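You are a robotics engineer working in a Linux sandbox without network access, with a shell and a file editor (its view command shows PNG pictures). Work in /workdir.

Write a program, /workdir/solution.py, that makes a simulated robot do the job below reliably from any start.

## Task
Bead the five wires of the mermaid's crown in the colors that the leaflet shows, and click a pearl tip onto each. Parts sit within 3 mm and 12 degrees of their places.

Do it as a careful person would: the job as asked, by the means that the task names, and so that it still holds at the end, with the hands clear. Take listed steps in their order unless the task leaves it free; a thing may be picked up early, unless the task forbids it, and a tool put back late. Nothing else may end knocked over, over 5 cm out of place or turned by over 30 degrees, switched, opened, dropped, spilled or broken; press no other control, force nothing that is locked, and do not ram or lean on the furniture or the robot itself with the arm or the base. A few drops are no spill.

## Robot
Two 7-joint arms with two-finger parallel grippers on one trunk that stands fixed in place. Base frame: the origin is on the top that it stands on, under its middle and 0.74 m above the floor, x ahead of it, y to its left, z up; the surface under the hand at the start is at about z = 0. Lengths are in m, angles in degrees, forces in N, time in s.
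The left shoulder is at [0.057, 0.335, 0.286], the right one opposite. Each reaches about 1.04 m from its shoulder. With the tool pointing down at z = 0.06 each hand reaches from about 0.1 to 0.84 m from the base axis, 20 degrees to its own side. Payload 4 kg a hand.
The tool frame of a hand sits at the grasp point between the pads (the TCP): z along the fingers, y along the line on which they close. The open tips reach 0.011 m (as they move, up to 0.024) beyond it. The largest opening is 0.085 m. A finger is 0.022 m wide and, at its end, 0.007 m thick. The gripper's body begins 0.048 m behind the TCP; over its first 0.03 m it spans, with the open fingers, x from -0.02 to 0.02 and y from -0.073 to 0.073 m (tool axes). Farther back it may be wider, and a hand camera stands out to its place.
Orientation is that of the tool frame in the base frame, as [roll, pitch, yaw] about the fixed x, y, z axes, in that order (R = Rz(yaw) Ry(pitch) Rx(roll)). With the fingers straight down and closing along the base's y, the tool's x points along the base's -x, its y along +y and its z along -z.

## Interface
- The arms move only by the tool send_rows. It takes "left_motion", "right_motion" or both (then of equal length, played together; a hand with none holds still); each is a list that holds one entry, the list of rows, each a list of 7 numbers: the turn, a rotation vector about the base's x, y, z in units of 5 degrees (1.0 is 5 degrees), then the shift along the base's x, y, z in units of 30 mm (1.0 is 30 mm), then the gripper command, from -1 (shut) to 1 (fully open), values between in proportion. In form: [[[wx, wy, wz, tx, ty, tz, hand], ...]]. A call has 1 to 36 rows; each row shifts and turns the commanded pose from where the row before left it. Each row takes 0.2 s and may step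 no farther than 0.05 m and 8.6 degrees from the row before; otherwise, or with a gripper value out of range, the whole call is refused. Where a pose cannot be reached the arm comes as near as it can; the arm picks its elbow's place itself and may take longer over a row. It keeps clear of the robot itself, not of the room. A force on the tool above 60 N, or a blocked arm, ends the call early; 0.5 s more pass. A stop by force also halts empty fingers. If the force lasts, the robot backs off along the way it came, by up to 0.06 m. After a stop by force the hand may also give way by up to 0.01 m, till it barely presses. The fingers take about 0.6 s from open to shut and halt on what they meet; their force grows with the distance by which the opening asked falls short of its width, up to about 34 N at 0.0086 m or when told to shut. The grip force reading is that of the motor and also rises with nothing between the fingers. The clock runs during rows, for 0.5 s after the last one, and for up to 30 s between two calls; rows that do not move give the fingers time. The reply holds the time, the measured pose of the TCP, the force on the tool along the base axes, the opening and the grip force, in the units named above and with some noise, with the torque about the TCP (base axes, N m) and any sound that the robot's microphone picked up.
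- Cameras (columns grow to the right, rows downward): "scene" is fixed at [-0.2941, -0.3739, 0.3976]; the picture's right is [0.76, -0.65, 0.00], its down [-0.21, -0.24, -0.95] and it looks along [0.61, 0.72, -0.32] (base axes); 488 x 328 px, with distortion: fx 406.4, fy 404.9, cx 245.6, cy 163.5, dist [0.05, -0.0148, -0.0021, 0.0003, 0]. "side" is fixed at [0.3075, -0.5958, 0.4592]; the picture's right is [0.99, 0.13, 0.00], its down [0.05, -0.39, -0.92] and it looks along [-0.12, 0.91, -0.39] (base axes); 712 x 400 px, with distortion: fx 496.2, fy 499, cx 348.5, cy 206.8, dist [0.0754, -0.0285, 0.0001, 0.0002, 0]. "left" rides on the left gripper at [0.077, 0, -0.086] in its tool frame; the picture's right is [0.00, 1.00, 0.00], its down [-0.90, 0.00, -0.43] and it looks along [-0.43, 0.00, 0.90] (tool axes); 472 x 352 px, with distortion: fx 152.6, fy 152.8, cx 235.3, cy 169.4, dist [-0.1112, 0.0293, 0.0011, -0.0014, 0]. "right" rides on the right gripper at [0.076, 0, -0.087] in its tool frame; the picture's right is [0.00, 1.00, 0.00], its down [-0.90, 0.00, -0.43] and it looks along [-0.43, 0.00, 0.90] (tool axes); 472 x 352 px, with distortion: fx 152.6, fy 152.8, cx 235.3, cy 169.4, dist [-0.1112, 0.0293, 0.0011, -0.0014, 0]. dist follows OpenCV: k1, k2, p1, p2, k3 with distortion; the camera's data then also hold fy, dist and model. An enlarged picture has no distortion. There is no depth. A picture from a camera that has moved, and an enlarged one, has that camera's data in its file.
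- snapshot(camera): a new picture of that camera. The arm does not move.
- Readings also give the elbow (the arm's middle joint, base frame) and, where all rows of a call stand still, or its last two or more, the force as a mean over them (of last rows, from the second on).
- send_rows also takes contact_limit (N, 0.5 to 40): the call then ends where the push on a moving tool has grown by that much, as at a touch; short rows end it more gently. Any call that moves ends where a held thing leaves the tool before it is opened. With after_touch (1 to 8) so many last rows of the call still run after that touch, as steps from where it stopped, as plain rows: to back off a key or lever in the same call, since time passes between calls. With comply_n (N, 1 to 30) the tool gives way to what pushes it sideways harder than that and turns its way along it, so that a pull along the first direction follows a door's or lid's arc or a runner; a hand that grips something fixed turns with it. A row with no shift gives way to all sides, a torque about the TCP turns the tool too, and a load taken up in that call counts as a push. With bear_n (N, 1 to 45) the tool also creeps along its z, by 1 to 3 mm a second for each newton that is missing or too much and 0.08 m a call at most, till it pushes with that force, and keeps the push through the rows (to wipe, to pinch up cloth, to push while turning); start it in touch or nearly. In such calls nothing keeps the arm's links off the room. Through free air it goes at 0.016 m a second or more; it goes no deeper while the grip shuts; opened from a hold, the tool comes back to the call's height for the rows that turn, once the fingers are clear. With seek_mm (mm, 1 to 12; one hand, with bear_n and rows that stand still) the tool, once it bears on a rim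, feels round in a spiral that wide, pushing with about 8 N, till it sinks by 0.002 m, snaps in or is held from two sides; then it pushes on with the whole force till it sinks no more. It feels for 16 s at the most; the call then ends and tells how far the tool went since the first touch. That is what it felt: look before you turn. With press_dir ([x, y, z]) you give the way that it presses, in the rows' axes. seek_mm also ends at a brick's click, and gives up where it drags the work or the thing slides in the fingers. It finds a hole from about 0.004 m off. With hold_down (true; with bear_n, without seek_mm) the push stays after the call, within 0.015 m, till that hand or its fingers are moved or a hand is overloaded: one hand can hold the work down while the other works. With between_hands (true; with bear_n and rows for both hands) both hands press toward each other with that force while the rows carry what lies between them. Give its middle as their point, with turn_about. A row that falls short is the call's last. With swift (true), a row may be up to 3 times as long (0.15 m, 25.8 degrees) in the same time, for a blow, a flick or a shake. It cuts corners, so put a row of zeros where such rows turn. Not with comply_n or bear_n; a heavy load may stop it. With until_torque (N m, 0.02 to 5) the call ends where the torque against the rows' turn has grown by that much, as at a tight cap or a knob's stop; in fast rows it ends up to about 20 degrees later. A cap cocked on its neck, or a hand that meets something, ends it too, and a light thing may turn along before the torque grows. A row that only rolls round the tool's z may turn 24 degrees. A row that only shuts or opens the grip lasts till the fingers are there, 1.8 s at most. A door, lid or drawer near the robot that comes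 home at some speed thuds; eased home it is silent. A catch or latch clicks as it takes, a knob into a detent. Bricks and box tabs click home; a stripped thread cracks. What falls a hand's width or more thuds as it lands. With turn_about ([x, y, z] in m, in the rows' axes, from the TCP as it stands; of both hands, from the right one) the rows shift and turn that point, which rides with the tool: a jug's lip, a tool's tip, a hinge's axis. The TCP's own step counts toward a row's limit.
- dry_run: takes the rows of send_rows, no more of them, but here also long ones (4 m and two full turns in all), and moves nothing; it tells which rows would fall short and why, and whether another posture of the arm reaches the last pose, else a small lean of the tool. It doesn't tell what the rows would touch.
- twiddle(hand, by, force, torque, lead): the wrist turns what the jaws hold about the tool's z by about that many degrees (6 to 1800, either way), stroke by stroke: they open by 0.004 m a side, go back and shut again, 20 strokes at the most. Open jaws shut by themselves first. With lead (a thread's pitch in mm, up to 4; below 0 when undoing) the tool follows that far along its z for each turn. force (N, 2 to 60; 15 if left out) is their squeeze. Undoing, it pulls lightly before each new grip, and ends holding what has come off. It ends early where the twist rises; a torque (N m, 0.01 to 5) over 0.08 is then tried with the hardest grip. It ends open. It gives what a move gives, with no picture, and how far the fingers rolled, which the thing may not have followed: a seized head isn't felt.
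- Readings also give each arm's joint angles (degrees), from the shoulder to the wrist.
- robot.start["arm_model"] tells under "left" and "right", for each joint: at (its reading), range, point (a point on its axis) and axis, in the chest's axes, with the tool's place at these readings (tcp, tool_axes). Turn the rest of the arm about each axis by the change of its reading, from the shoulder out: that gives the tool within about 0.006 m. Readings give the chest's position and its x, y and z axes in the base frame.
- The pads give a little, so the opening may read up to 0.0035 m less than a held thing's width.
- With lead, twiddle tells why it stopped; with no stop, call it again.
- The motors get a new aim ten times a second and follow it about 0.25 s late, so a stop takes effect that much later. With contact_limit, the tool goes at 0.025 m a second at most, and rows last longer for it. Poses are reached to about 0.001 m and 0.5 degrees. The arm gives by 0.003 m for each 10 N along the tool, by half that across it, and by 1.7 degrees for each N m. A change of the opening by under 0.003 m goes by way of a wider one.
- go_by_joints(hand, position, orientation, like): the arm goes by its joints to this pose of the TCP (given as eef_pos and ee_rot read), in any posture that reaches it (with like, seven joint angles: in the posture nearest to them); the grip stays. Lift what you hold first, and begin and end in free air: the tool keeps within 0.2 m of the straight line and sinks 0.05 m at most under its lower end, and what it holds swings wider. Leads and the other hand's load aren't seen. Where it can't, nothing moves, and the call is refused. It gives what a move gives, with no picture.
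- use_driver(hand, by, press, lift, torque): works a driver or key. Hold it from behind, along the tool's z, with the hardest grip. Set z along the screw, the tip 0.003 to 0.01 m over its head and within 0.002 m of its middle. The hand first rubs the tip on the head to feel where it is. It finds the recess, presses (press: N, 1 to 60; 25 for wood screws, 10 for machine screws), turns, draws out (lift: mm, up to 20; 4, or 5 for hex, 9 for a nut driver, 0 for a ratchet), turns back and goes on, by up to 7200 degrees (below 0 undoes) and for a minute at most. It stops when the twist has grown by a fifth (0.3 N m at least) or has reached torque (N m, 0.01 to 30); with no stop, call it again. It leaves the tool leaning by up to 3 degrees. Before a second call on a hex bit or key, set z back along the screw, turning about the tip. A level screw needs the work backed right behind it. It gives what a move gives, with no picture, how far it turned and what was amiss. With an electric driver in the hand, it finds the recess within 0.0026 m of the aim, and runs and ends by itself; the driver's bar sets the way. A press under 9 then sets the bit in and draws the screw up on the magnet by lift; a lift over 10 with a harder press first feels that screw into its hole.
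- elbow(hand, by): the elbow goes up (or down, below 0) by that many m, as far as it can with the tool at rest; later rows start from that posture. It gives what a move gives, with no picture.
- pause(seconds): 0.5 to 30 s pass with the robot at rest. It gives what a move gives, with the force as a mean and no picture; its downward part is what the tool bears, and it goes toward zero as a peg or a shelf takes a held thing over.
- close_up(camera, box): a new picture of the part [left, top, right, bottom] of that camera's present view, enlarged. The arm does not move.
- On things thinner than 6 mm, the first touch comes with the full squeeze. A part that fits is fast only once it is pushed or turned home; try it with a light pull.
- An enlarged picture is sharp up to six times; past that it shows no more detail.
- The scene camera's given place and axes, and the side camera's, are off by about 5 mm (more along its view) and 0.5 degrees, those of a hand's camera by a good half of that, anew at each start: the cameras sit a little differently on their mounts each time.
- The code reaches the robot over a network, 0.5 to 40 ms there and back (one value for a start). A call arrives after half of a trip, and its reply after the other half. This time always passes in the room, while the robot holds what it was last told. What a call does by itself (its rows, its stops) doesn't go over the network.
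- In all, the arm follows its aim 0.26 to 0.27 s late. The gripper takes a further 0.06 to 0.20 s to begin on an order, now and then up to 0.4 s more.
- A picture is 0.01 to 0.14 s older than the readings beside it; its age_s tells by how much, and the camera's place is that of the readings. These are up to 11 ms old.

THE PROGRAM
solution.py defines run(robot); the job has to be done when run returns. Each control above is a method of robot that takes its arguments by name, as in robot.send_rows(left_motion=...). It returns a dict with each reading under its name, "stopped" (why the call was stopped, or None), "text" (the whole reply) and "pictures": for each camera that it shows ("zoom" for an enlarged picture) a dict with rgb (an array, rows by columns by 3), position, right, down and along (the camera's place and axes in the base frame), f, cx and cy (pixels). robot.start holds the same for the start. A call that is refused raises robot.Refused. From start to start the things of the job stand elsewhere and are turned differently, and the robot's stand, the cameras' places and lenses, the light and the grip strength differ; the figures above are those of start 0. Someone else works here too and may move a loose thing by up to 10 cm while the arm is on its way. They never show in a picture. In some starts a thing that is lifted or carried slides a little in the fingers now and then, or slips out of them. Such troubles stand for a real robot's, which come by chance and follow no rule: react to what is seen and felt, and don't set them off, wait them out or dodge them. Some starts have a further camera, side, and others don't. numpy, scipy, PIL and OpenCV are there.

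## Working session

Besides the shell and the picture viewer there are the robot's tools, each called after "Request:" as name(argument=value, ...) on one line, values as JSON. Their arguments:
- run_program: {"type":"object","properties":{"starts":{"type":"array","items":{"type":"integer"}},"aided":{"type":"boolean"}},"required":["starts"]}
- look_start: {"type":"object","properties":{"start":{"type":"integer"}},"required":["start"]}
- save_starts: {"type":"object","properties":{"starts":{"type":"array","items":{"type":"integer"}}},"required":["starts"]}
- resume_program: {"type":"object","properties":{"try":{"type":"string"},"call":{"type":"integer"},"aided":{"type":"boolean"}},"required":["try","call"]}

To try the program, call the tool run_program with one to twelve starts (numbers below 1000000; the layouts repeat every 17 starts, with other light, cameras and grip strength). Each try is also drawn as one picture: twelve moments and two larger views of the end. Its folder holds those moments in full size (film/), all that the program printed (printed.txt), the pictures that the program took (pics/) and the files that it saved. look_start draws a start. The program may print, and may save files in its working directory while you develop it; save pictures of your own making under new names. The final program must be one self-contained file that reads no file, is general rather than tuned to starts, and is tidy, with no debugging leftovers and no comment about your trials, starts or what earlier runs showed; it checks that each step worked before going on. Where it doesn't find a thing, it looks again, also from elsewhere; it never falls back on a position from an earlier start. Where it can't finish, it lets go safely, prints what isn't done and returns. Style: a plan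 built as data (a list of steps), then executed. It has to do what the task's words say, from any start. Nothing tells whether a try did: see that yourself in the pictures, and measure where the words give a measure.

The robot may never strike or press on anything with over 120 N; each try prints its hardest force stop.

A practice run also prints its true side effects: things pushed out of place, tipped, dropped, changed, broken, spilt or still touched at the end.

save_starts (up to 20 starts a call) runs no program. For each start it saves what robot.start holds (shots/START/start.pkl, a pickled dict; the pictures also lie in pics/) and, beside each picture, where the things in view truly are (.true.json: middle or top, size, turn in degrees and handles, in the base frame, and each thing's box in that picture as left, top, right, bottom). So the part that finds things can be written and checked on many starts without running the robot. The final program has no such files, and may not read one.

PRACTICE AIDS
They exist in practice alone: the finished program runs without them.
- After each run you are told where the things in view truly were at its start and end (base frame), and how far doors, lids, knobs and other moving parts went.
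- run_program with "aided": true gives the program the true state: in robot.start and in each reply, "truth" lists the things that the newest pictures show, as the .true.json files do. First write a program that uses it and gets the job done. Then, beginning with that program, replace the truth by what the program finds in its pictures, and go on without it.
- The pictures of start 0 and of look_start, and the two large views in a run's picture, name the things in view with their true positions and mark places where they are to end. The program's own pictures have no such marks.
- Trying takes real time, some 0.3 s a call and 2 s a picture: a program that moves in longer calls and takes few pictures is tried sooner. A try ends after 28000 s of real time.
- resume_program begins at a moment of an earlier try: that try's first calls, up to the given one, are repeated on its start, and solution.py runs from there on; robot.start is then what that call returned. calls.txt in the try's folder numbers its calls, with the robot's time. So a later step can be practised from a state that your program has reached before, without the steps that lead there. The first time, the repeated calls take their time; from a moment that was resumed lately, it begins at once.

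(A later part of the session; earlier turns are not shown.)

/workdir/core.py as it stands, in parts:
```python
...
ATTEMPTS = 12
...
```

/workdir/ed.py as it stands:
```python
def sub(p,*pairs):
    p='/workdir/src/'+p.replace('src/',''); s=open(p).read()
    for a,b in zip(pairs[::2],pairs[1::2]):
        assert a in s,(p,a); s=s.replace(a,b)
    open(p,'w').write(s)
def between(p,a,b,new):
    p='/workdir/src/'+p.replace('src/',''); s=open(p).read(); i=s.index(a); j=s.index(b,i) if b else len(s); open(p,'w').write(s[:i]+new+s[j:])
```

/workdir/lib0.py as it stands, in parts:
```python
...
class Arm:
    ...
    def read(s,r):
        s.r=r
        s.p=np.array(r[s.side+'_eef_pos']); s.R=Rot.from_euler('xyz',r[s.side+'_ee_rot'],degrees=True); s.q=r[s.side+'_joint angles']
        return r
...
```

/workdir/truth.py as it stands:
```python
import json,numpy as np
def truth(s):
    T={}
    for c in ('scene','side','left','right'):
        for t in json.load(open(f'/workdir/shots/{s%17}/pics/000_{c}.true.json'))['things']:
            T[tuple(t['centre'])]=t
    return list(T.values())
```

```bash
cd /workdir && sed -n 990,1450p core.py
```

```text
# ---------------------------------------------------------------- obstacles and routes
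# Most obstacles are upright posts, given as (x, y, radius, bottom, top).

TRUNK = ([(0, 0, 0.055, 0, 0.095), (0, 0, 0.03, 0, 0.22), (-0.05, 0, 0.05, 0, 0.9)]
         + [(x, 0, 0.032, 0, 0.113) for x in (-0.08, -0.04, 0.025, 0.048)])
ARM_BASE = [(0.051, 0, 0.25), (0.057, 0.035, 0.07), (0.062, 0.07, 0.14), (0.07, 0.22, 0.4)]
TABLE_CELL = 0.01
TABLE = lattice(np.arange(0.03, 0.7, TABLE_CELL), span(0.8, TABLE_CELL), [PART_LEVEL])
CLUTTER_HEIGHT, MAT_HEIGHT = 0.06, 5 * MM


class Obstacles:
    """What stands in the way at one moment."""

    def __init__(self, posts, leaflet, wall):
        self.posts, self.leaflet, self.wall = np.array(posts, np.float32).T, leaflet, wall

    def gaps(self, points):
        """How far each point is from the nearest obstacle."""
        x, y, radius, bottom, top = self.posts
        places = points.astype(np.float32)[..., None]
        level = np.sqrt((places[..., 0, :] - x) ** 2 + (places[..., 1, :] - y) ** 2) - radius
        upright = np.maximum(bottom - places[..., 2, :], places[..., 2, :] - top)
        gaps = np.where((level > 0) & (upright > 0), np.sqrt(level ** 2 + upright ** 2),
                        np.maximum(level, upright)).min(-1)
        if self.wall:
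            gaps = np.minimum(gaps, -self.wall.inner(points)[..., 1])
        if self.leaflet:
            right, _, before = np.moveaxis(self.leaflet.inner(points), -1, 0)
            over = points[..., 2] - PAGE_HEIGHT * sin(radians(PAGE_SLOPE))
            behind = (points - self.leaflet.origin) @ np.cross(UP, self.leaflet.axes[:, 0])
            own = np.maximum.reduce([abs(right) - PAGE_HALF, before, over])
            next_in_line = np.maximum.reduce([1.8 * PAGE_HALF - right, before - 0.02, over])
            gaps = np.minimum.reduce([gaps, own, next_in_line, 0.2 - behind])
        return gaps

    def room_for(self, tool, elbow, width, held):
        """The least gap that a forearm, its hand and a held part leave."""
        balls = Arm.balls(tool, elbow, width)
        if held:
            balls = np.vstack([balls, [*tool.outer(held.middle), 10 * MM]])
        bulk = balls[balls[:, 3] > 12 * MM]
        return min(np.min(self.gaps(balls[:, :3]) - balls[:, 3]),
                   np.min(bulk[:, 2] - bulk[:, 3]) - MAT_HEIGHT)

    def clearance(self, arm, pose, width, held=None):
        """The least gap that an arm leaves in a pose; below zero if it cannot take it."""
        elbow = arm.elbow_for(pose)
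        return -1.0 if elbow is None else self.room_for(pose.frame, elbow, width, held)

    def tightness(self, move):
        """A cost for how little room a move leaves on the way down from its hover."""
        gaps, way = [], move.hover.tcp - move.pose.tcp
        for rise in (0, 7 * MM, 20 * MM, way[2]):
            gaps.append(self.clearance(move.arm, move.pose.shifted(way * rise / way[2]), move.width))
            if gaps[-1] < 0:
                return np.inf
        above = self.clearance(move.arm, move.hover._replace(z=0.14), move.width)
        return 2 * max(0.0, 1 - min(gaps[1:]) / (7 * MM)) + np.clip(1 - above / 0.02, 0, 1)

    def open_to(self, eye, points, margin):
        """Whether the lines of sight from the eye to the points pass every obstacle by the margin."""
        steps = np.r_[np.arange(0, 0.13, 0.01), np.arange(0.13, 0.36, 0.03)]
        points = np.asarray(points)[..., None, :]
        steps = np.minimum(steps[:, None], np.linalg.norm(eye - points, axis=-1, keepdims=True))
        return self.gaps(points + steps * unit(eye - points)).min(-1) > margin

    def shows(self, eye, point):
        """Whether the whole of a part at a point can be seen from the eye."""
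        return self.open_to(eye, point + 12 * MM * unit(eye - point), 5 * MM)

    def hops(self, arm, start, goal):
        """Ways (lists of legs) that go up, across and down again, the better ones first."""
        def gap(poses, width=max(arm.opening, arm.width)):
            return min((self.clearance(arm, pose, width, arm.held) for pose in poses), default=np.inf)

        def upright(low, high):
            return [low.raised(by) for by in np.arange(high.z - low.z, 0.005, -0.02)]

        found, lowest = [], max(min(start.z, goal.z), 0.04)
        last_width = arm.opening if arm.held else arm.width
        for height in lowest + np.r_[0:0.12:0.02, 0.12:0.32:0.04]:
            rise, sink = (pose._replace(z=max(pose.z, height)) for pose in (start, goal))
            arc = arm.arc(rise, sink)
            across = gap(arc[1:-1] or arc[-1:])
            if (across > 0 and gap(upright(start, rise)) > 0
                    and gap(upright(goal, sink) + [goal], last_width) > 0):
                found.append((height - 20 * min(across, 14 * MM), [[start, rise], arc, [sink, goal]]))
                if across > 14 * MM:
                    break
        return [legs for _, legs in sorted(found, key=lambda entry: entry[0])]

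    def joints_after(self, arm, joints, legs, drift=np.inf):
        """The joints at the end of some legs; None if the elbow would stray or meet something."""
        course = arm.rehearse(joints, legs)
        if course is None:
            return None
        elbows = np.array([arm.linkage.elbow(joints) for joints in course[::2] + course[-1:]])
        gaps, proper = self.gaps(elbows), arm.elbow_for(legs[-1][-1])
        if gaps.min() < min(ELBOW_RADIUS, gaps[0] - 2 * MM) or np.linalg.norm(elbows[-1] - proper) > drift:
            return None
        return course[-1]

    def lofts(self, arm, pose):
        """Poses in free air over or near a pose."""
        for height, out in product((0.15, 0.23, 0.33), (0, -0.08, 0.08)):
            top = pose.shifted(out * heading(arm.polar(pose)[1]))._replace(z=max(pose.z, height))
            if self.clearance(arm, top, max(arm.opening, arm.width), arm.held) > 0.015:
                yield top

    def lets_swing(self, arm, start, goal):
        """Whether the arm stays high and clear while its joints go from start to goal."""
        course = [arm.linkage.place(joints)
                  for joints in np.linspace(start, goal, 3 + int(abs(goal - start).max() / 4))]
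        gaps = [self.room_for(tool, points[3], max(arm.opening, arm.width), arm.held)
                for tool, points, _ in course]
        return (min(tool.origin[2] for tool, _, _ in course) > 0.1
                and min(gaps) > min(0.012, gaps[0] - 2 * MM))

    def leap(self, arm, goal):
        """The legs up into free air and the legs down to a goal, with a clear swing between them."""
        ups = [(legs, joints) for top in self.lofts(arm, arm.pose)
               for legs in self.hops(arm, arm.pose, top)[:1]
               if (joints := self.joints_after(arm, arm.joints, legs)) is not None]
        if arm.pose.z > 0.14:
            ups.insert(0, (None, arm.joints))
        for top in self.lofts(arm, goal):
            posture = arm.posture(top)
            for down in self.hops(arm, top, goal)[:1] if arm.linkage.allows(posture) else ():
                if self.joints_after(arm, posture, down, 0.1) is None:
                    continue
                for up, joints in ups:
                    if self.lets_swing(arm, joints, posture):
                        return up, down
        return None


class Room:
    """All that is known of the table and the things on it."""

    def __init__(self, arms):
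        self.arms = arms
        self.crown = self.leaflet = self.wall = None
        self.stacks = [[] for _ in WIRE_FEET]
        self.parts = []
        self.coloured, self.bare = np.zeros((2, len(TABLE)), bool)

    def stack_height(self, wire):
        return sum(kind.height for kind in self.stacks[wire])

    def on_wire(self, wire, height):
        """The point of a wire at a height over its collar."""
        return self.crown.outer(WIRE_FEET[wire] + height * UP)

    def floor_at(self, point):
        """The height of what a loose part at a place would lie on."""
        far = apart(point, self.crown.origin)
        return CUSHION_HEIGHT if far < BAND_OUTSIDE else STAND_HEIGHT if far < STAND_RADIUS else 0.0

    def crown_posts(self, bare_wire):
        x, y, _ = self.crown.origin
        posts = [(x, y, STAND_RADIUS, 0, STAND_HEIGHT - MM), (x, y, BAND_OUTSIDE, 0, CUSHION_HEIGHT - MM)]
        posts += [(*place[:2], 12 * MM, 0, 9 * MM) for place in self.crown.outer(BRACKETS)]
        for wire, (x, y, z) in enumerate(self.crown.outer(WIRE_FEET)):
            if wire != bare_wire:
                width = max([COLLAR_RADIUS] + [kind.radius for kind in self.stacks[wire]])
                posts += [(x, y, width, 0, z + self.stack_height(wire)),
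                          (x, y, 2 * MM, 0, z + WIRE_LENGTHS[wire])]
        return posts

    def obstacles(self, loose=True, but=None, bare_wire=None, other_than=None):
        """The obstacles: with or without loose things, less one part or wire, with an idle arm."""
        posts = TRUNK + (self.crown_posts(bare_wire) if self.crown else [])
        for arm in self.arms:
            posts += [(*arm.shoulder[:2], *size) for size in ARM_BASE]
            if other_than not in (None, arm):
                upper = np.linspace([*arm.shoulder, 0.06], [*arm.elbow, 0.06], 8)
                posts += [(x, y, r, z - r, z + r)
                          for x, y, z, r in np.vstack([upper, arm.balls(arm.tool, arm.elbow, arm.opening)])
                          if r > 6 * MM]
        if loose:
            posts += [(*part.middle[:2], part.kind.radius + 2 * MM, 0,
                       self.floor_at(part.middle) + MAT_HEIGHT + part.kind.height)
                      for part in self.parts if part is not but]
            posts += [(x, y, 0.75 * TABLE_CELL, 0, CLUTTER_HEIGHT) for x, y, _ in TABLE[self.coloured]]
            if self.bare.any():
                beyond = TABLE[self.bare & (TABLE[:, 0] > 0.15), 1].min() - 1.0
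                posts.append((self.crown.origin[0], beyond, 1.02, 0, CLUTTER_HEIGHT))
        return Obstacles(posts, self.leaflet, self.wall)

    def take_in(self, view, white, floors):
        """Bring the parts, the clutter and the bare places up to date from a picture from above."""
        fixed, eye = self.obstacles(loose=False), view.camera.origin

        def in_sight(floor, point):
            return (point[0] > TABLE[0, 0] - TABLE_CELL and self.floor_at(point) == floor
                    and fixed.gaps(point) > 5 * MM and fixed.open_to(eye, point, MM))

        seen = [part for floor in floors
                for part in spot_parts(view, white, floor, partial(in_sight, floor))]
        kept = [part for part in self.parts if not view.shows(view.project(part.middle), 25)
                or not fixed.open_to(eye, part.middle, 6 * MM)]
        self.parts = []
        for part in sorted(kept + seen, key=lambda part: -part.score):
            if all(apart(part.middle, other.middle) > 11 * MM for other in self.parts):
                self.parts.append(part)
        cells = np.flatnonzero(view.shows(view.project(TABLE), 6))
        cells = cells[fixed.open_to(eye, TABLE[cells], 6 * MM)]
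        self.coloured[cells], self.bare[cells] = surface_at(view, TABLE[cells], white)
        for part in self.parts:
            self.coloured &= np.linalg.norm((TABLE - part.middle)[:, :2], axis=1) > 16 * MM

    def free_spots(self):
        """Places in the middle of a bare patch, well away from everything."""
        patches = self.bare.reshape(len(np.unique(TABLE[:, 0])), -1).astype(np.uint8)
        spots = TABLE[cv2.erode(patches, np.ones((3, 3)), borderValue=0).ravel() > 0] * [1, 1, 0]
        spots = spots[(np.round(spots[:, :2] / TABLE_CELL) % 2 == 0).all(1)]
        return spots[self.obstacles().gaps(spots) > 0.025]


# ---------------------------------------------------------------- choosing moves

YAWS, PITCH_RANGE = range(0, 360, 15), (-42, 62)
RELAY_COST, SWITCH_COST = 2.0, 0.4
HEADROOM, ARRIVED = 18 * MM, 16 * MM
FINGER_ROOM = [(0, 10 * MM), (1, 4 * MM)]


class Move(NamedTuple):
    """An arm comes to the hover and goes down to the pose, with its fingers this wide apart."""
    cost: float
    arm: Arm
    pose: Pose
    hover: Pose
    width: float
    held: Part = None
    onto_wire: bool = False
    rough: bool = False


def cheapest_first(moves, surcharge):
    """The possible moves by rising cost; a surcharge is worked out only when its turn comes."""
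    queue = [(move.cost, index, False, move) for index, move in enumerate(moves) if move.cost < np.inf]
    heapify(queue)
    while queue:
        cost, index, complete, move = heappop(queue)
        if complete:
            yield move._replace(cost=cost)
        elif (extra := surcharge(move)) < np.inf:
            heappush(queue, (cost + extra, index, True, move))


def least_cost(moves):
    return next((move.cost for move in moves), np.inf)


def detour(start, hover):
    """A cost for going to a hover; staying on at the present one is favoured."""
    way = start.remoteness(hover)
    return way if way > ARRIVED else -0.6


def lowest_corner(pitch):
    """The corner of the pads that hangs lowest at a pitch, in the tool's frame."""
    return np.array([-np.sign(pitch) * PAD_HALF, 0, FINGER_END])


def upward(pitch):
    """The room's upward direction in the tool's frame."""
    return tool_axes(0, pitch)[2]


def thickness(held):
    across = np.array([0.0, 1.0, 0.0])
    return held.extent(across) + held.extent(-across)


class Planner:
    """Lists the ways to look at, pick up and put down a part."""

    def __init__(self, room):
        self.room = room
        self.busy = None
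        self.failed_grasps = []

    def effort(self, arm, pose, eagerness=0.5):
        way = eagerness * arm.pose.remoteness(pose) if arm is self.busy else SWITCH_COST + eagerness * 0.4
        return arm.strain(pose) + way

    def vantages(self, arm, point, earlier, obstacles):
        """Poses with a clear, close view of a point, from another side than the earlier views."""
        sight = np.array([-sin(radians(19)), 0, cos(radians(19))])
        sides = [unit(view.camera.origin - point) for view in earlier]
        moves = []
        for far, yaw, pitch in product((0.18, 0.26), YAWS, range(-30, 46, 15)):
            pose = Pose.placing(arm.mount.origin + far * sight, point, yaw, pitch)
            if all(-pose.frame.axes @ sight @ side < cos(radians(32)) for side in sides):
                cost = self.effort(arm, pose, 3) + 10 * far + abs(pitch) / 90
                moves.append(Move(cost, arm, pose, pose, arm.width))

        def hindrance(move):
            clear = (obstacles.clearance(arm, move.pose, arm.width) > 12 * MM
                     and obstacles.shows(move.pose.frame.outer(arm.mount.origin), point))
            return 0 if clear else np.inf

        return cheapest_first(moves, hindrance)

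    def overlooks(self, point):
        """Poses high over a point of the table."""
        poses = [(Pose(point[0] - 0.02 + x, point[1] + y, 0.35, 0, 0), 12 * np.hypot(x, y))
                 for x, y in product((0, 0.04, 0.08, 0.12, -0.05), (0, -0.06, 0.06, -0.12))]
        moves = [Move(off + self.effort(arm, pose, 0) + abs(pose.y - arm.shoulder[1]),
                      arm, pose, pose, FULL_OPENING)
                 for arm in self.room.arms if arm.calibrated for pose, off in poses if pose.x > 0.17]
        obstacles = self.room.obstacles()
        return cheapest_first(moves, lambda move: 0 if obstacles.clearance(
            move.arm, move.pose, move.width) > 0.02 else np.inf)

    @staticmethod
    def grips(part, rough):
        """(cost, yaw, pitch, how the part would lie in the tool's frame) for the ways to take it.

        Rough grips come from any side and may use the very corner of the pads.
        """
        upright, easy = part.stands, part.stands and not rough
        turns = (0, 180, 90, 270) if abs(part.tilt - 90) < 12 else (0, 180)
        yaws = YAWS if upright or rough else bearing(part.axis) + np.array(turns)
        reach = part.extent(-UP) - (2 * MM if easy else 1.2 * MM)
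        for pitch in range(-40, 41, 8) if easy else range(-40, 61, 5):
            corner, up = lowest_corner(pitch), upward(pitch)
            usual = -np.clip(0.35 * pitch, -8.5, 8.5) * MM
            for x in {usual, *span(9 * MM if rough else 6 * MM, 6 * MM if easy else 3 * MM)}:
                depth = (reach - (x - corner[0]) * up[0]) / -up[2]
                cost = abs(pitch) / 60 + abs(x - usual) / (8 * MM if upright or rough else 40 * MM)
                for yaw in yaws if depth > 1.5 * MM else ():
                    axes = turn([0, 0, yaw]) if upright else part.frame.axes
                    frame = Frame(np.array([x, 0, FINGER_END - depth]), tool_axes(yaw, pitch).T @ axes)
                    yield cost, yaw, pitch, Part(part.kind, frame)

    def grasps(self, part, wire):
        """Ways to pick up a part, reckoning with what each leaves to be done."""
        obstacles, onward = self.room.obstacles(but=part), {}
        spots = self.resting_places(wire, part.middle)

        def moves(rough):
            for cost, yaw, pitch, held in self.grips(part, rough):
                pose = Pose.placing(held.middle, part.middle, yaw, pitch)
                approaches = [(0, pose.raised(0.03))]
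                if abs(pitch) > 20:
                    fingers = pose.frame.axes[:, 2]
                    approaches.append((0.5, pose.shifted(0.03 * fingers / fingers[2])))
                cost += 1.5 * sum(failed.remoteness(pose) < 0.05 for failed in self.failed_grasps)
                for arm in self.room.arms:
                    effort = cost + self.effort(arm, pose)
                    for (slant, hover), (narrow, spare) in product(approaches, FINGER_ROOM):
                        yield Move(effort + slant + narrow, arm, pose, hover, thickness(held) + spare,
                                   held, rough=rough)

        def surcharge(move):
            tightness = obstacles.tightness(move)
            if tightness == np.inf:
                return tightness
            key = (move.arm.side, *np.round(move.held.middle, 4), *np.round(move.held.axis, 2))
            if key not in onward:
                outlets = self.outlets(move.arm, move.held, wire, move.pose, obstacles, spots)
                onward[key] = least_cost(outlets)
            return tightness + onward[key]

        return chain(cheapest_first(moves(False), surcharge),
                     cheapest_first(moves(True), obstacles.tightness))

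    def outlets(self, arm, held, wire, start, obstacles, spots):
        """Ways to let go of a held part: on its wire, or on the table for a better grip."""
        dear = []
        threadings = cheapest_first(self.threadings(arm, held, wire, start), obstacles.tightness)
        for move in threadings:
            if move.cost > RELAY_COST:
                dear = [move]
                break
            yield move
        set_downs = self.set_downs(arm, held, start, obstacles, spots)
        yield from merge(chain(dear, threadings), set_downs, key=lambda move: move.cost)

    def threadings(self, arm, held, wire, start):
        axis = held.axis * (np.sign(held.axis @ upward(10)) if held.kind.two_ended else 1)
        pitch = np.degrees(np.arctan2(axis[0], -axis[2]))
        if abs(axis[1]) > sin(radians(12)) or not PITCH_RANGE[0] - 6 < pitch < PITCH_RANGE[1]:
            return []
        mouth = held.middle - axis * held.kind.height / 2
        foot = self.room.on_wire(wire, 0)
        levels = [(self.room.stack_height(wire), 0)]
        if held.kind is not PEARL_TIP:
            levels += [(levels[0][0] + 4 * MM, 0.5), (WIRE_LENGTHS[wire] - 10 * MM, 1.2)]
        moves, width = [], thickness(held) + 7 * MM
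        for yaw in YAWS:
            pose = Pose.placing(mouth, foot, yaw, pitch)
            hover = pose.raised(WIRE_LENGTHS[wire] + HEADROOM)
            cost = arm.strain(pose.raised(levels[0][0])) + detour(start, hover) + (pitch / 30) ** 2
            moves += [Move(cost + extra, arm, pose.raised(level), hover, width, held, True)
                      for level, extra in levels]
        return moves

    def pressings(self, wire):
        """Ways to set one of the shut fingertips on the point of a wire's pearl tip."""
        point = self.room.on_wire(wire, self.room.stack_height(wire) + PEARL_TIP.height)
        poses = [Pose.placing([0, 3.5 * MM, FINGER_END], point, yaw, 0) for yaw in YAWS]
        moves = [Move(self.effort(arm, pose), arm, pose, pose.raised(0.025), 0)
                 for arm, pose in product(self.room.arms, poses)]
        return cheapest_first(moves, self.room.obstacles().tightness)

    @staticmethod
    def landings(held):
        """(cost, pitch, height of its middle) for standing a held part up and for laying it down."""
        standing, lying = [], []
        for pitch in range(PITCH_RANGE[0], PITCH_RANGE[1] + 1, 2):
            up = upward(pitch)
            tilt = held.carried_by(Frame(np.zeros(3), tool_axes(0, pitch))).tilt
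            height = max(held.extent(-up), (held.middle - lowest_corner(pitch)) @ up)
            drop = height - held.extent(-up)
            if drop < 6 * MM and tilt < 20:
                standing.append((tilt / 10 + drop / (4 * MM), pitch, height))
            else:
                lying.append((3 + abs(tilt - 90) / 15 + drop / (2 * MM) + abs(pitch) / 90, pitch, height))
        return [min(found) for found in (standing, lying) if found]

    def resting_places(self, wire, near):
        """(cost, place) for a choice of free spots from which an upright hand can serve a wire."""
        def effort(spot, arm):
            places = (spot + 0.025 * UP, self.room.on_wire(wire, 0.03))
            return sum(arm.strain(Pose(*place, bearing(place - arm.shoulder), 0)) for place in places)

        rated = [(2 * apart(spot, near) + 2 * apart(spot, self.room.crown.origin)
                  + min(effort(spot, arm) for arm in self.room.arms), spot)
                 for spot in self.room.free_spots()]
        chosen = []
        for cost, spot in sorted(rated, key=lambda entry: entry[0]):
            if len(chosen) < 20 and all(apart(spot, other) > 0.045 for _, other in chosen):
                chosen.append((cost, spot))
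        return chosen

    def set_downs(self, arm, held, start, obstacles, spots):
        """Ways to leave a held part on the table so that it can be taken up again."""
        moves, width = [], thickness(held) + 10 * MM
        for (extra, pitch, height), (cost, spot), yaw in product(self.landings(held), spots, YAWS[::2]):
            pose = Pose.placing(held.middle, spot + height * UP, yaw, pitch)
            cost += RELAY_COST + extra + arm.strain(pose) + detour(start, pose.raised(0.03))
            moves.append(Move(cost, arm, pose, pose.raised(0.03), width, held))

        def surcharge(move):
            part, cost = held.carried_by(move.pose.frame), obstacles.tightness(move)
            if part.tilt < 30 or cost == np.inf:
                return cost
            again = Pose(*part.middle[:2], FINGER_END + 4 * MM, bearing(part.axis), -20)
            retakes = [Move(2 * other.strain(again), other, again, again.raised(0.03), width)
                       for other in self.room.arms]
            return cost + least_cost(cheapest_first(retakes, obstacles.tightness))

        return cheapest_first(moves, surcharge)
```

```bash
cd /workdir && sed -n 1450,1950p core.py
```

```text
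# ---------------------------------------------------------------- doing the job

LOOKOUTS = [Pose(0.3, y, 0.4, 0, 0) for y in (0.08, 0.28, -0.12)]
CROWN_VIEWS = [(0, 0, 0.15), (-80, 15, 0.13), (-80, -10, 0.09), (0, -20, 0.09), (0, 30, 0.09),
               (80, 0, 0.09), (80, 20, 0.15)]
TILES = lattice([0.19, -0.19], [0.17, -0.02, -0.21], [0.0])[:, [1, 0, 2]]
PROBES = np.array([0, 0, -1.3, 1.3]) * MM
TRIAL_LIFT = 8 * MM


class Job:
    """The steps of the job.  One arm works at a time while the other waits high up."""

    def __init__(self, robot):
        self.arms = self.left, self.right = Arm(robot, "left"), Arm(robot, "right")
        self.room = Room(self.arms)
        self.planner = Planner(self.room)
        self.pattern, self.doubts = [], []
        self.last_place, self.clicked = None, False

    @property
    def holder(self):
        return next((arm for arm in self.arms if arm.held), None)

    # ---- getting about

    def travel(self, arm, goal, onward=None):
        """Go to a pose by a clear route, with the other arm parked.

        False if there is none, or if the arm could not go on from there to an onward pose.
        """
        def possible(legs):
            return arm.can_follow(legs + [[onward]] if onward else legs)

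        if self.planner.busy not in (None, arm):
            self.park(self.planner.busy)
        self.planner.busy = arm
        obstacles = self.room.obstacles(other_than=arm)
        for legs in obstacles.hops(arm, arm.pose, goal)[:2]:
            if obstacles.joints_after(arm, arm.joints, legs, 0.07) is not None and possible(legs):
                arm.follow(legs)
                return True
        up, down = obstacles.leap(arm, goal) or (None, None)
        if down is None:
            return False
        if up:
            arm.follow(up)
        try:
            arm.swing_to(down[0][0])
        except arm.robot.Refused:
            return False
        if not possible(down):
            return False
        arm.follow(down)
        return True

    def take_first(self, moves, purpose):
        """Go to the hover of the first move that can be made, and return that move."""
        failed = []
        for move in islice(moves, 100):
            if all(move.hover.remoteness(other.hover) > 0.015 for other in failed if other.arm is move.arm):
                if not move.arm.held:
                    move.arm.width = move.width
                if self.travel(move.arm, move.hover, move.pose):
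                    return move
                failed.append(move)
        raise Mishap(f"there is no clear way to {purpose}")

    def park(self, arm):
        self.planner.busy = arm
        for swing in (-12, -25) if arm is self.left else (0, 12):
            if self.travel(arm, Pose(*(arm.shoulder + 0.36 * heading(swing))[:2], 0.66, swing, 45)):
                self.planner.busy = None
                return
        raise Mishap(f"the {arm.side} arm finds no way back")

    def raise_arms(self):
        """Both hands go up and towards the middle before they turn, as walls may be near."""
        for arm, swing in ((self.right, 0), (self.left, -12)):
            arm.follow([[arm.pose, arm.pose._replace(z=max(arm.pose.z, 0.4))]])
            twist = np.clip(arm.polar(arm.pose)[2], -150, 150)
            arm.swing_to(Pose(*(arm.shoulder + 0.34 * heading(swing))[:2], 0.4, swing + twist, 0))
        self.park(self.right)

    def withdraw(self):
        """Put down whatever is still held and take the hands well away."""
        if self.holder:
            self.put_aside(self.holder)
        if self.planner.busy:
            self.park(self.planner.busy)

    # ---- finding things

    def calibrate(self, arm, near):
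        """Measure the crown from several sides, which also sets the arm's camera right."""
        middle = np.array([near[0], near[1], 0.05])
        between_pads = np.array([0, 0, 17 * MM])
        nominal, sight, views = arm.mount, unit(between_pads - arm.mount.origin), []
        for twist, pitch, far in CROWN_VIEWS:
            yaw = bearing(middle - arm.shoulder) + twist
            pose = Pose.placing(between_pads + far * sight, middle, yaw, pitch)
            if arm.strain(pose) < np.inf and self.travel(arm, pose):
                views.append(arm.look(middle, (0.13 + far) / 0.06))
        least = 0.6
        for depth in (0, -4 * MM, 4 * MM) if len(views) > 2 else ():
            change = [0, 0, depth, 0, 0, 0]
            found = measure_crown([view.from_mount(change) for view in views], middle)
            if found.score > least:
                least, self.room.crown, arm.calibrated = found.score, found.frame, True
                arm.mount = nominal.nudged(change).nudged(found.mount_change)
            if least > 0.72:
                break
        return arm.calibrated

    def find_crown(self):
        views = []
        for lookout in LOOKOUTS:
            if self.travel(self.left, lookout):
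                views.append(self.left.look_wide())
                near = spot_crown(views)
                if near is not None:
                    self.room.wall = find_wall(views[-1], near) or self.room.wall
                    self.room.leaflet = find_leaflet(views[-1], near).frame
                    if self.calibrate(self.left, near):
                        return
        raise Mishap("the crown is not to be seen")

    def view_leaflet(self, aside):
        """Find the leaflet and the wall; returns a view of the leaflet, or None."""
        crown = self.room.crown.origin
        if not self.travel(self.left, Pose(crown[0] + 0.05, crown[1] - 0.03 + aside, 0.38, 0, 25)):
            return None
        wide = self.left.look_wide()
        self.room.wall = find_wall(wide, crown) or self.room.wall
        found = find_leaflet(wide, crown)
        close = self.left.look(found.frame.outer([0, PANEL[1], 0]), 2.0)
        found = refine_leaflet([wide, close], found.frame)
        if found.score < 0.4:
            return None
        self.room.leaflet = found.frame
        return close

    def read_leaflet(self):
        for aside in (0.0, -0.05, 0.05):
            view = self.view_leaflet(aside)
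            if view:
                leaflet = self.room.leaflet
                views = [self.left.look(panel_points(leaflet, panel, 0.01).mean((0, 1)), 4.0)
                         if aside else view for panel in BEAD_PANELS]
                self.pattern = read_pattern([new_beads(view, leaflet, panel)
                                             for view, panel in zip(views, BEAD_PANELS)])
                if self.pattern:
                    return
        raise Mishap("the leaflet cannot be read")

    def survey(self, point, floors=(0.0, STAND_HEIGHT, CUSHION_HEIGHT)):
        """Look down on the table round a point and note what lies there."""
        arm = self.take_first(self.planner.overlooks(point), "look over the table").arm
        for aside in (-0.1, 0.1):
            self.room.take_in(arm.look(np.array([point[0], point[1] + aside, 0]), 4.5), arm.white, floors)

    def survey_table(self):
        crown = self.room.crown.origin
        for tile in TILES:
            if tile[1] < 0 and not (self.right.calibrated or self.calibrate(self.right, crown)):
                raise Mishap("the right hand's camera does not see the crown")
            self.survey(crown + tile, floors=[0.0])

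    def seek(self, kind):
        """The likeliest part of a kind; the table is searched again if none is known."""
        def doubts(part):
            return sum(apart(part.middle, place) < 0.012 for place in self.doubts)

        def trust(part):
            arm = self.planner.busy
            return part.score - 0.2 * doubts(part) - (0.4 * apart(part.middle, arm.shoulder) if arm else 0)

        shifts = [(0, 0, 0), (0.08, 0.09, 0), (-0.07, -0.09, 0)]
        places = (self.room.crown.origin + shift + tile for shift in shifts for tile in TILES)
        while not (known := [part for part in self.room.parts if part.kind is kind and doubts(part) < 4]):
            place = next(places, None)
            if place is None:
                raise Trouble(f"no {kind.name} is to be found")
            with suppress(Mishap):
                self.survey(place)
        return max(known, key=trust)

    def look_closely(self, arm, point, earlier, obstacles, zoom=6.0):
        """A view of a point from another side than the earlier ones."""
        self.take_first(self.planner.vantages(arm, point, earlier, obstacles), "look closely")
        return arm.look(point, zoom)

    def inspect(self, arm, part):
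        """Measure a loose part from two sides, or three if that leaves doubt."""
        obstacles, views = self.room.obstacles(but=part), []
        for _ in range(2):
            views.append(self.look_closely(arm, part.middle, views, obstacles))
        found = measure_part(views, part)
        if 0.3 < found.score < 0.52:
            with suppress(Mishap):
                views.append(self.look_closely(arm, found.middle, views, obstacles))
                found = measure_part(views, found)
        kinds = [kind_by_colour(view, found.middle, arm.white) for view in views]
        if found.score < 0.42 or part.kind not in kinds:
            raise Mishap(f"the {part.kind.name} is not where it was")
        part.frame = found.frame

    def check_place(self, arm, part):
        """A last look at a part before the fingers go down to it, unless something hides it."""
        view = arm.look(part.middle)
        if (self.room.obstacles(but=part).shows(view.camera.origin, part.middle)
                and not is_seen(view, part, arm.white, 0.25)):
            raise Mishap(f"the {part.kind.name} has been moved")

    @staticmethod
    def check_hold(arm):
        found = measure_held(arm.look(arm.tool.outer(arm.held.middle)), arm.tool, arm.held)
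        if found.score < 0.3:
            raise Mishap(f"the {found.kind.name} does not show between the fingertips")
        arm.held = found

    def check_crown(self, arm, wire):
        """See how the crown stands now; False if the arm had to go elsewhere for that."""
        end, views = self.room.on_wire(wire, WIRE_LENGTHS[wire]), []
        while len(views) < 4:
            views.append(self.look_closely(arm, end, views, self.room.obstacles(bare_wire=wire), 3.0)
                         if views else arm.look(end, 3.0))
            views[-1].cover(arm.own_bulk())
            found = track_crown(views[-1], self.room.crown, self.room.stacks)
            if found.score > 0.4:
                self.room.crown = found.frame
                return len(views) == 1
        raise Mishap("the crown does not show clearly")

    def sits_on(self, wire, kind):
        """Whether a part is seen on a wire, right on top of those that were there before."""
        def place():
            return self.room.on_wire(wire, self.room.stack_height(wire) + kind.height / 2)

        arm, views = self.planner.busy, []
        while len(views) < 3:
            if views or arm.pose.z > place()[2] + 0.12 or apart(arm.pose, place()) > 0.03:
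                views.append(self.look_closely(arm, place(), views, self.room.obstacles(bare_wire=wire)))
                self.check_crown(arm, wire)
            else:
                views.append(arm.look(place()))
            if is_seen(views[-1], Part(kind, Frame(place(), np.eye(3))), arm.white, 0.42):
                return True
        return False

    # ---- handling parts

    @staticmethod
    def close_on(grasp, part):
        """Go down to a part, shut the fingers on it and come back to the hover."""
        arm, name = grasp.arm, part.kind.name
        if arm.feel_towards(grasp.pose, 4):
            arm.move(arm.pose.raised(MM))
        try:
            if arm.pose.z - grasp.pose.z > MAT_HEIGHT + 2 * MM:
                raise Mishap(f"the fingers did not get down to the {name}")
            middle = arm.tool.inner(part.middle) * [1, 0, 1]
            arm.set_width(0)
            if not 8 * MM < arm.opening < thickness(grasp.held) + 3 * MM:
                arm.set_width(max(grasp.width, arm.opening + 4 * MM))
                raise Mishap(f"the fingers did not close on the {name}")
            arm.held, arm.grip = Part(part.kind, Frame(middle, grasp.held.frame.axes)), arm.opening
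        finally:
            arm.move(grasp.hover)

    def fetch(self, kind, wire, slack):
        """Pick up a part of a kind; False if the grip is only good for moving it.

        A part that holds the fingers apart by more than the slack sits askew between them.
        """
        part = self.seek(kind)
        self.last_place = part.middle
        self.doubts.append(part.middle)
        likely = next(self.planner.grasps(part, wire), None)
        handy = min(self.arms, key=lambda arm: abs(apart(arm.shoulder, part.middle) - 0.4))
        self.inspect(likely.arm if likely else handy, part)
        grasp = self.take_first(self.planner.grasps(part, wire), f"the {kind.name}")
        self.planner.failed_grasps.append(grasp.pose)
        self.check_place(grasp.arm, part)
        self.close_on(grasp, part)
        self.room.parts.remove(part)
        self.doubts.pop()
        self.planner.failed_grasps.pop()
        return not grasp.rough and -3 * MM < grasp.arm.grip - thickness(grasp.held) < slack

    def bring(self, arm, wire):
        """Carry the held part over its wire, or over a free spot if it needs a better grip."""
        spots, shows_well = self.planner.resting_places(wire, arm.pose), True
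        for _ in range(6):
            self.check_hold(arm)
            to_go = arm.tool.outer(arm.held.middle) - self.room.on_wire(wire, WIRE_LENGTHS[wire])
            if shows_well and np.linalg.norm(to_go) < HEADROOM + 0.03:
                shows_well = self.check_crown(arm, wire)
            outlets = self.planner.outlets(arm, arm.held, wire, arm.pose, self.room.obstacles(), spots)
            move = next(outlets, None)
            if move and arm.pose.remoteness(move.hover) < ARRIVED:
                return move
            self.take_first(chain([move] if move else [], outlets), f"put down the {arm.held.kind.name}")
        raise Mishap(f"the {arm.held.kind.name} does not keep still in the fingers")

    def let_go(self, move):
        """Open the fingers and go back up; returns the part as it was left."""
        arm = move.arm
        part, arm.held, arm.grip = arm.held.carried_by(arm.tool), None, None
        self.last_place = part.middle
        arm.set_width(move.width)
        arm.move(arm.pose._replace(z=max(move.hover.z - 8 * MM, arm.pose.z + 0.03)))
        return part

    def set_down(self, move):
        arm = move.arm
        arm.move(move.hover)
        if not arm.feel_towards(move.pose.raised(8 * MM), 3, 4 * MM):
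            arm.feel_towards(move.pose.raised(-2 * MM), 3, 1.2 * MM)
        if arm.stopped:
            arm.move(arm.pose.raised(MM))
        part = self.let_go(move)
        self.room.parts.append(replace(part, score=2.0) if part.tilt > 30
                               else Part(part.kind, Frame(part.middle, np.eye(3)), 2.0))

    def put_aside(self, arm):
        """Empty the hand just over a free spot, also if the part is wedged higher up in it."""
        spots = self.planner.resting_places(len(WIRE_FEET) // 2, arm.pose)
        moves = self.planner.set_downs(arm, arm.held, arm.pose, self.room.obstacles(), spots)
        self.set_down(self.take_first(moves, "a free spot"))

    @staticmethod
    def slide_on(arm, home, entry):
        """Lower a bead along its wire; False if it meets the wire's end at the entry instead."""
        arm.feel_towards(home, 6)
        return arm.pose.z < entry - 7 * MM

    def click_on(self, arm, home, entry):
        """Press a pearl tip onto its wire; False if it does not click."""
        arm.feel_towards(home.raised(-8 * MM), 14, 1.5 * MM)
        if not arm.heard_click and home.z - 3 * MM < arm.pose.z < entry - 1.5 * MM:
            arm.feel_towards(home.raised(-12 * MM), 24, 1.5 * MM)
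        self.clicked = arm.heard_click
        return self.clicked

    def draw_off(self, arm, wire):
        """Draw the held part off its wire; False, and down again, if the crown comes along."""
        crown, start = self.room.crown, arm.pose
        arm.move(start.raised(TRIAL_LIFT))
        view = arm.look(self.room.on_wire(wire, WIRE_LENGTHS[wire]), 3.0)
        view.cover(arm.own_bulk())
        stayed, rose = (track_crown(view, Frame(crown.origin + rise * UP, crown.axes), self.room.stacks)
                        for rise in (0, TRIAL_LIFT))
        if rose.score > stayed.score:
            arm.feel_towards(start, 3, 1.5 * MM)
        return rose.score <= stayed.score

    def press_home(self, wire):
        """Press with a fingertip on a pearl tip that was let go without a click."""
        move = self.take_first(self.planner.pressings(wire), "press on the pearl tip")
        move.arm.feel_towards(move.pose.raised(-5 * MM), 16, 1.5 * MM)
        self.clicked = move.arm.heard_click
        move.arm.move(move.hover)

    def put_on(self, move, wire, probe):
        """Put the held part on its wire, aiming off by the probe; False if it does not go on."""
        arm, entry = move.arm, move.hover.z - HEADROOM
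        home = move.pose.shifted(probe * heading(move.pose.yaw))
        go_on = self.click_on if arm.held.kind is PEARL_TIP else self.slide_on
        arm.move(home._replace(z=entry + 6 * MM))
        try:
            if not go_on(arm, home, entry) and self.draw_off(arm, wire):
                arm.move(arm.pose._replace(z=move.hover.z))
                return False
        except Mishap as mishap:
            print(f"On the wire, {mishap}.")
        self.let_go(move)
        return True

    def thread(self, arm, wire):
        """Put the held part on its wire; False if it needs a better grip."""
        for probe in PROBES:
            move = self.bring(arm, wire)
            if not move.onto_wire:
                self.set_down(move)
                break
            if self.put_on(move, wire, probe):
                return True
        return False

    def deliver(self, wire, kind):
        """Get a part to its wire, by way of the table if it needs another grip or the other hand."""
        for slack in np.linspace(0.6 * MM, 2 * MM, 5):
            if self.holder:
                self.put_aside(self.holder)
            if self.fetch(kind, wire, slack) and self.thread(self.holder, wire):
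                return
        raise Mishap(f"the {kind.name} is not to be had in a good grip")

    def is_mounted(self, wire, kind):
        """Whether the part last let go has clicked home on the wire, or is seen in its place there."""
        if self.last_place is None or apart(self.last_place, self.room.on_wire(wire, 0)) > 0.02:
            return False
        if kind is PEARL_TIP and not self.clicked:
            self.press_home(wire)
        return self.clicked or self.sits_on(wire, kind)

    def mount(self, wire, kind):
        """Put a part on a wire, unless an earlier attempt has left it there after all."""
        if not self.is_mounted(wire, kind):
            self.deliver(wire, kind)
            if not self.is_mounted(wire, kind):
                raise Mishap(f"the {kind.name} is not on wire {wire + 1}")
        self.room.stacks[wire].append(kind)
        self.last_place, self.clicked = None, False

    def back_off(self, arm):
        """Draw the hand back a little, upwards or along its fingers, whichever leaves more room."""
        obstacles = self.room.obstacles()
        poses = [arm.pose.shifted(0.025 * way) for way in (UP, -arm.tool.axes[:, 2])]
        arm.move(max(poses, key=lambda pose: min(obstacles.clearance(arm, pose, arm.opening), 5 * MM)))

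    def recover(self):
        """After a mishap: get the fingers clear and empty, and see anew what lies where."""
        arm, place = self.planner.busy, self.last_place
        if arm and arm.held:
            place = self.last_place = arm.carried_to
        if arm and arm.pose.z < 0.15:
            self.back_off(arm)
        if self.holder:
            self.put_aside(self.holder)
            self.survey(self.last_place)
            self.last_place = place
        if place is not None:
            self.survey(place)


# ---------------------------------------------------------------- the plan

ATTEMPTS = 12


class Step(NamedTuple):
    """A method of the job, and the wire and the kind of part that it is about, if any."""
    action: str
    wire: int = None
    kind: Kind = None

    def __str__(self):
        words = self.action.replace("_", " ")
        return words if self.wire is None else f"{words} a {self.kind.name} on wire {self.wire + 1}"


PREPARATION = [Step("raise_arms"), Step("find_crown"), Step("read_leaflet"), Step("survey_table")]
ENDING = [Step("withdraw")]


def assembly(pattern):
    """The leaflet's beads, layer by layer, and then a pearl tip for each wire."""
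    tips = [(wire, PEARL_TIP) for wire in range(len(WIRE_FEET))]
    return [Step("mount", wire, kind) for wire, kind in pattern + tips]


def attempt(robot, job, step):
    """Do a step, trying again after mishaps; False if it cannot be done."""
    for _ in range(ATTEMPTS):
        try:
            getattr(job, step.action)(*(value for value in step[1:] if value is not None))
            return True
        except (Mishap, robot.Refused) as mishap:
            print(f"Mishap in '{step}': {mishap}.")
            with suppress(Mishap, robot.Refused):
                job.recover()
        except Trouble as trouble:
            print(f"Giving up '{step}': {trouble}.")
            break
    return False


def execute(robot, job, plan):
    """Do the steps in order, except those that build on a failed one; returns what is not done."""
    undone = []
    for step in plan:
        blocked = any(failed.wire in (None, step.wire) for failed in undone)
        if blocked or not attempt(robot, job, step):
            undone.append(step)
    return undone


def run(robot):
    job = Job(robot)
    undone = execute(robot, job, PREPARATION)
    undone += ["bead the crown"] if undone else execute(robot, job, assembly(job.pattern))
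    undone += execute(robot, job, ENDING)
    print("Not done: " + "; ".join(map(str, undone)) + "." if undone else "The crown is finished.")
```

```bash
cd /workdir && pkill -f t_plan4.py; cat /tmp/p4.txt | tail -3 | cut -c1-200; python - <<'E'
from ed import sub
sub('src/i_run.py', '''    """Do a step, trying again after mishaps; False if it cannot be done."""
    for _ in range(ATTEMPTS):''', '''    """Do a step, trying again after mishaps and failed measurements; False if it cannot be done."""
    setbacks = (Mishap, robot.Refused, ValueError, cv2.error)
    for _ in range(ATTEMPTS):''')
sub('src/i_run.py', 'except (Mishap, robot.Refused) as mishap:', 'except setbacks as mishap:')
sub('src/i_run.py', 'with suppress(Mishap, robot.Refused):', 'with suppress(*setbacks):')
E
./mk.sh; python - <<'E'
import re
s=open('/workdir/core.py').read()
for m in re.finditer(r'\n+# -{20,}',s):
    print(m.group().count('\n'), end=' ')
E
cat mk.sh; for f in src/*.py; do echo "$f head:$(head -c 3 $f | xxd -p) tail:$(tail -c 3 $f | xxd -p)"; done
```

```text
4 156s sim517 init cal7^^ cal7^^^ survey puR-16 teR0 ye^L0 te^^L-20>62T8>(5.4)^L0 puL0 yeL0 te^L8 yeL0 pu^L-10>62T18>(5.5)^^L0 yeL16 puL0 piL0 pe^^R0 pe^L0 peL-8 peL0 peL-8 end
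9 25s sim475 init cal6 cal5^^^ survey puR0 teR0 yeR0 te^^^L-8 puL-16 ye^L-40(3.0) teL-16 ye^R0 pu^^L-8 ye^L-8 puL0 pi^L-8 peR16 peR0 peR8 pe^L-8 peL0 end
5 112s sim583 init cal7^^ cal7^^^ survey pu^R-8 tennnnn^^^L-20>62T8>(5.3)^^^L0 ye^^R0 te^nn^L-20>62T8>(4.9)^L0 puR0 ye^^L8 teL0 ye^L0 pu^L0 yeL0 pu^L0 piL0 pe^R0 pe^^L0 peL0 pe^^^R45(4.5) pe^^R0 end^
3 3 3 2 3 4 3 3 3 3 #!/bin/bash
cd /workdir; cat src/*.py > core.py
src/a_head.py head: tail:
src/b_vision.py head: tail:
src/c_crown.py head: tail:
src/d_things.py head: tail:
src/e_arm.py head: tail:
src/f_room.py head: tail:
src/g_plan.py head: tail:
src/h_job.py head: tail:
src/i_run.py head: tail:bash: xxd: command not found
bash: xxd: command not found
bash: xxd: command not found
bash: xxd: command not found
bash: xxd: command not found
bash: xxd: command not found
bash: xxd: command not found
bash: xxd: command not found
bash: xxd: command not found
bash: xxd: command not found
bash: xxd: command not found
bash: xxd: command not found
bash: xxd: command not found
bash: xxd: command not found
bash: xxd: command not found
bash: xxd: command not found
bash: xxd: command not found
bash: xxd: command not found
```

```bash
cd /workdir && python - <<'E'
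import glob
fs=sorted(glob.glob('src/*.py'))
for i,f in enumerate(fs):
    s=open(f).read().strip('\n')
    open(f,'w').write(('\n\n' if i else '')+s+'\n')
E
./mk.sh; python - <<'E'
import re
s=open('/workdir/core.py').read()
print([m.group().count('\n') for m in re.finditer(r'\n+# -{20,}',s)])
E
python lint.py; python -c "import core" && cp core.py solution.py && tail -45 solution.py && grep -n "open(\|truth\|pickle" solution.py
```

```text
[3, 3, 3, 3, 3, 3, 3, 3, 3, 3]
unused run 1941


PREPARATION = [Step("raise_arms"), Step("find_crown"), Step("read_leaflet"), Step("survey_table")]
ENDING = [Step("withdraw")]


def assembly(pattern):
    """The leaflet's beads, layer by layer, and then a pearl tip for each wire."""
    tips = [(wire, PEARL_TIP) for wire in range(len(WIRE_FEET))]
    return [Step("mount", wire, kind) for wire, kind in pattern + tips]


def attempt(robot, job, step):
    """Do a step, trying again after mishaps and failed measurements; False if it cannot be done."""
    setbacks = (Mishap, robot.Refused, ValueError, cv2.error)
    for _ in range(ATTEMPTS):
        try:
            getattr(job, step.action)(*(value for value in step[1:] if value is not None))
            return True
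        except setbacks as mishap:
            print(f"Mishap in '{step}': {mishap}.")
            with suppress(*setbacks):
                job.recover()
        except Trouble as trouble:
            print(f"Giving up '{step}': {trouble}.")
            break
    return False


def execute(robot, job, plan):
    """Do the steps in order, except those that build on a failed one; returns what is not done."""
    undone = []
    for step in plan:
        blocked = any(failed.wire in (None, step.wire) for failed in undone)
        if blocked or not attempt(robot, job, step):
            undone.append(step)
    return undone


def run(robot):
    job = Job(robot)
    undone = execute(robot, job, PREPARATION)
    undone += ["bead the crown"] if undone else execute(robot, job, assembly(job.pattern))
    undone += execute(robot, job, ENDING)
    print("Not done: " + "; ".join(map(str, undone)) + "." if undone else "The crown is finished.")
```

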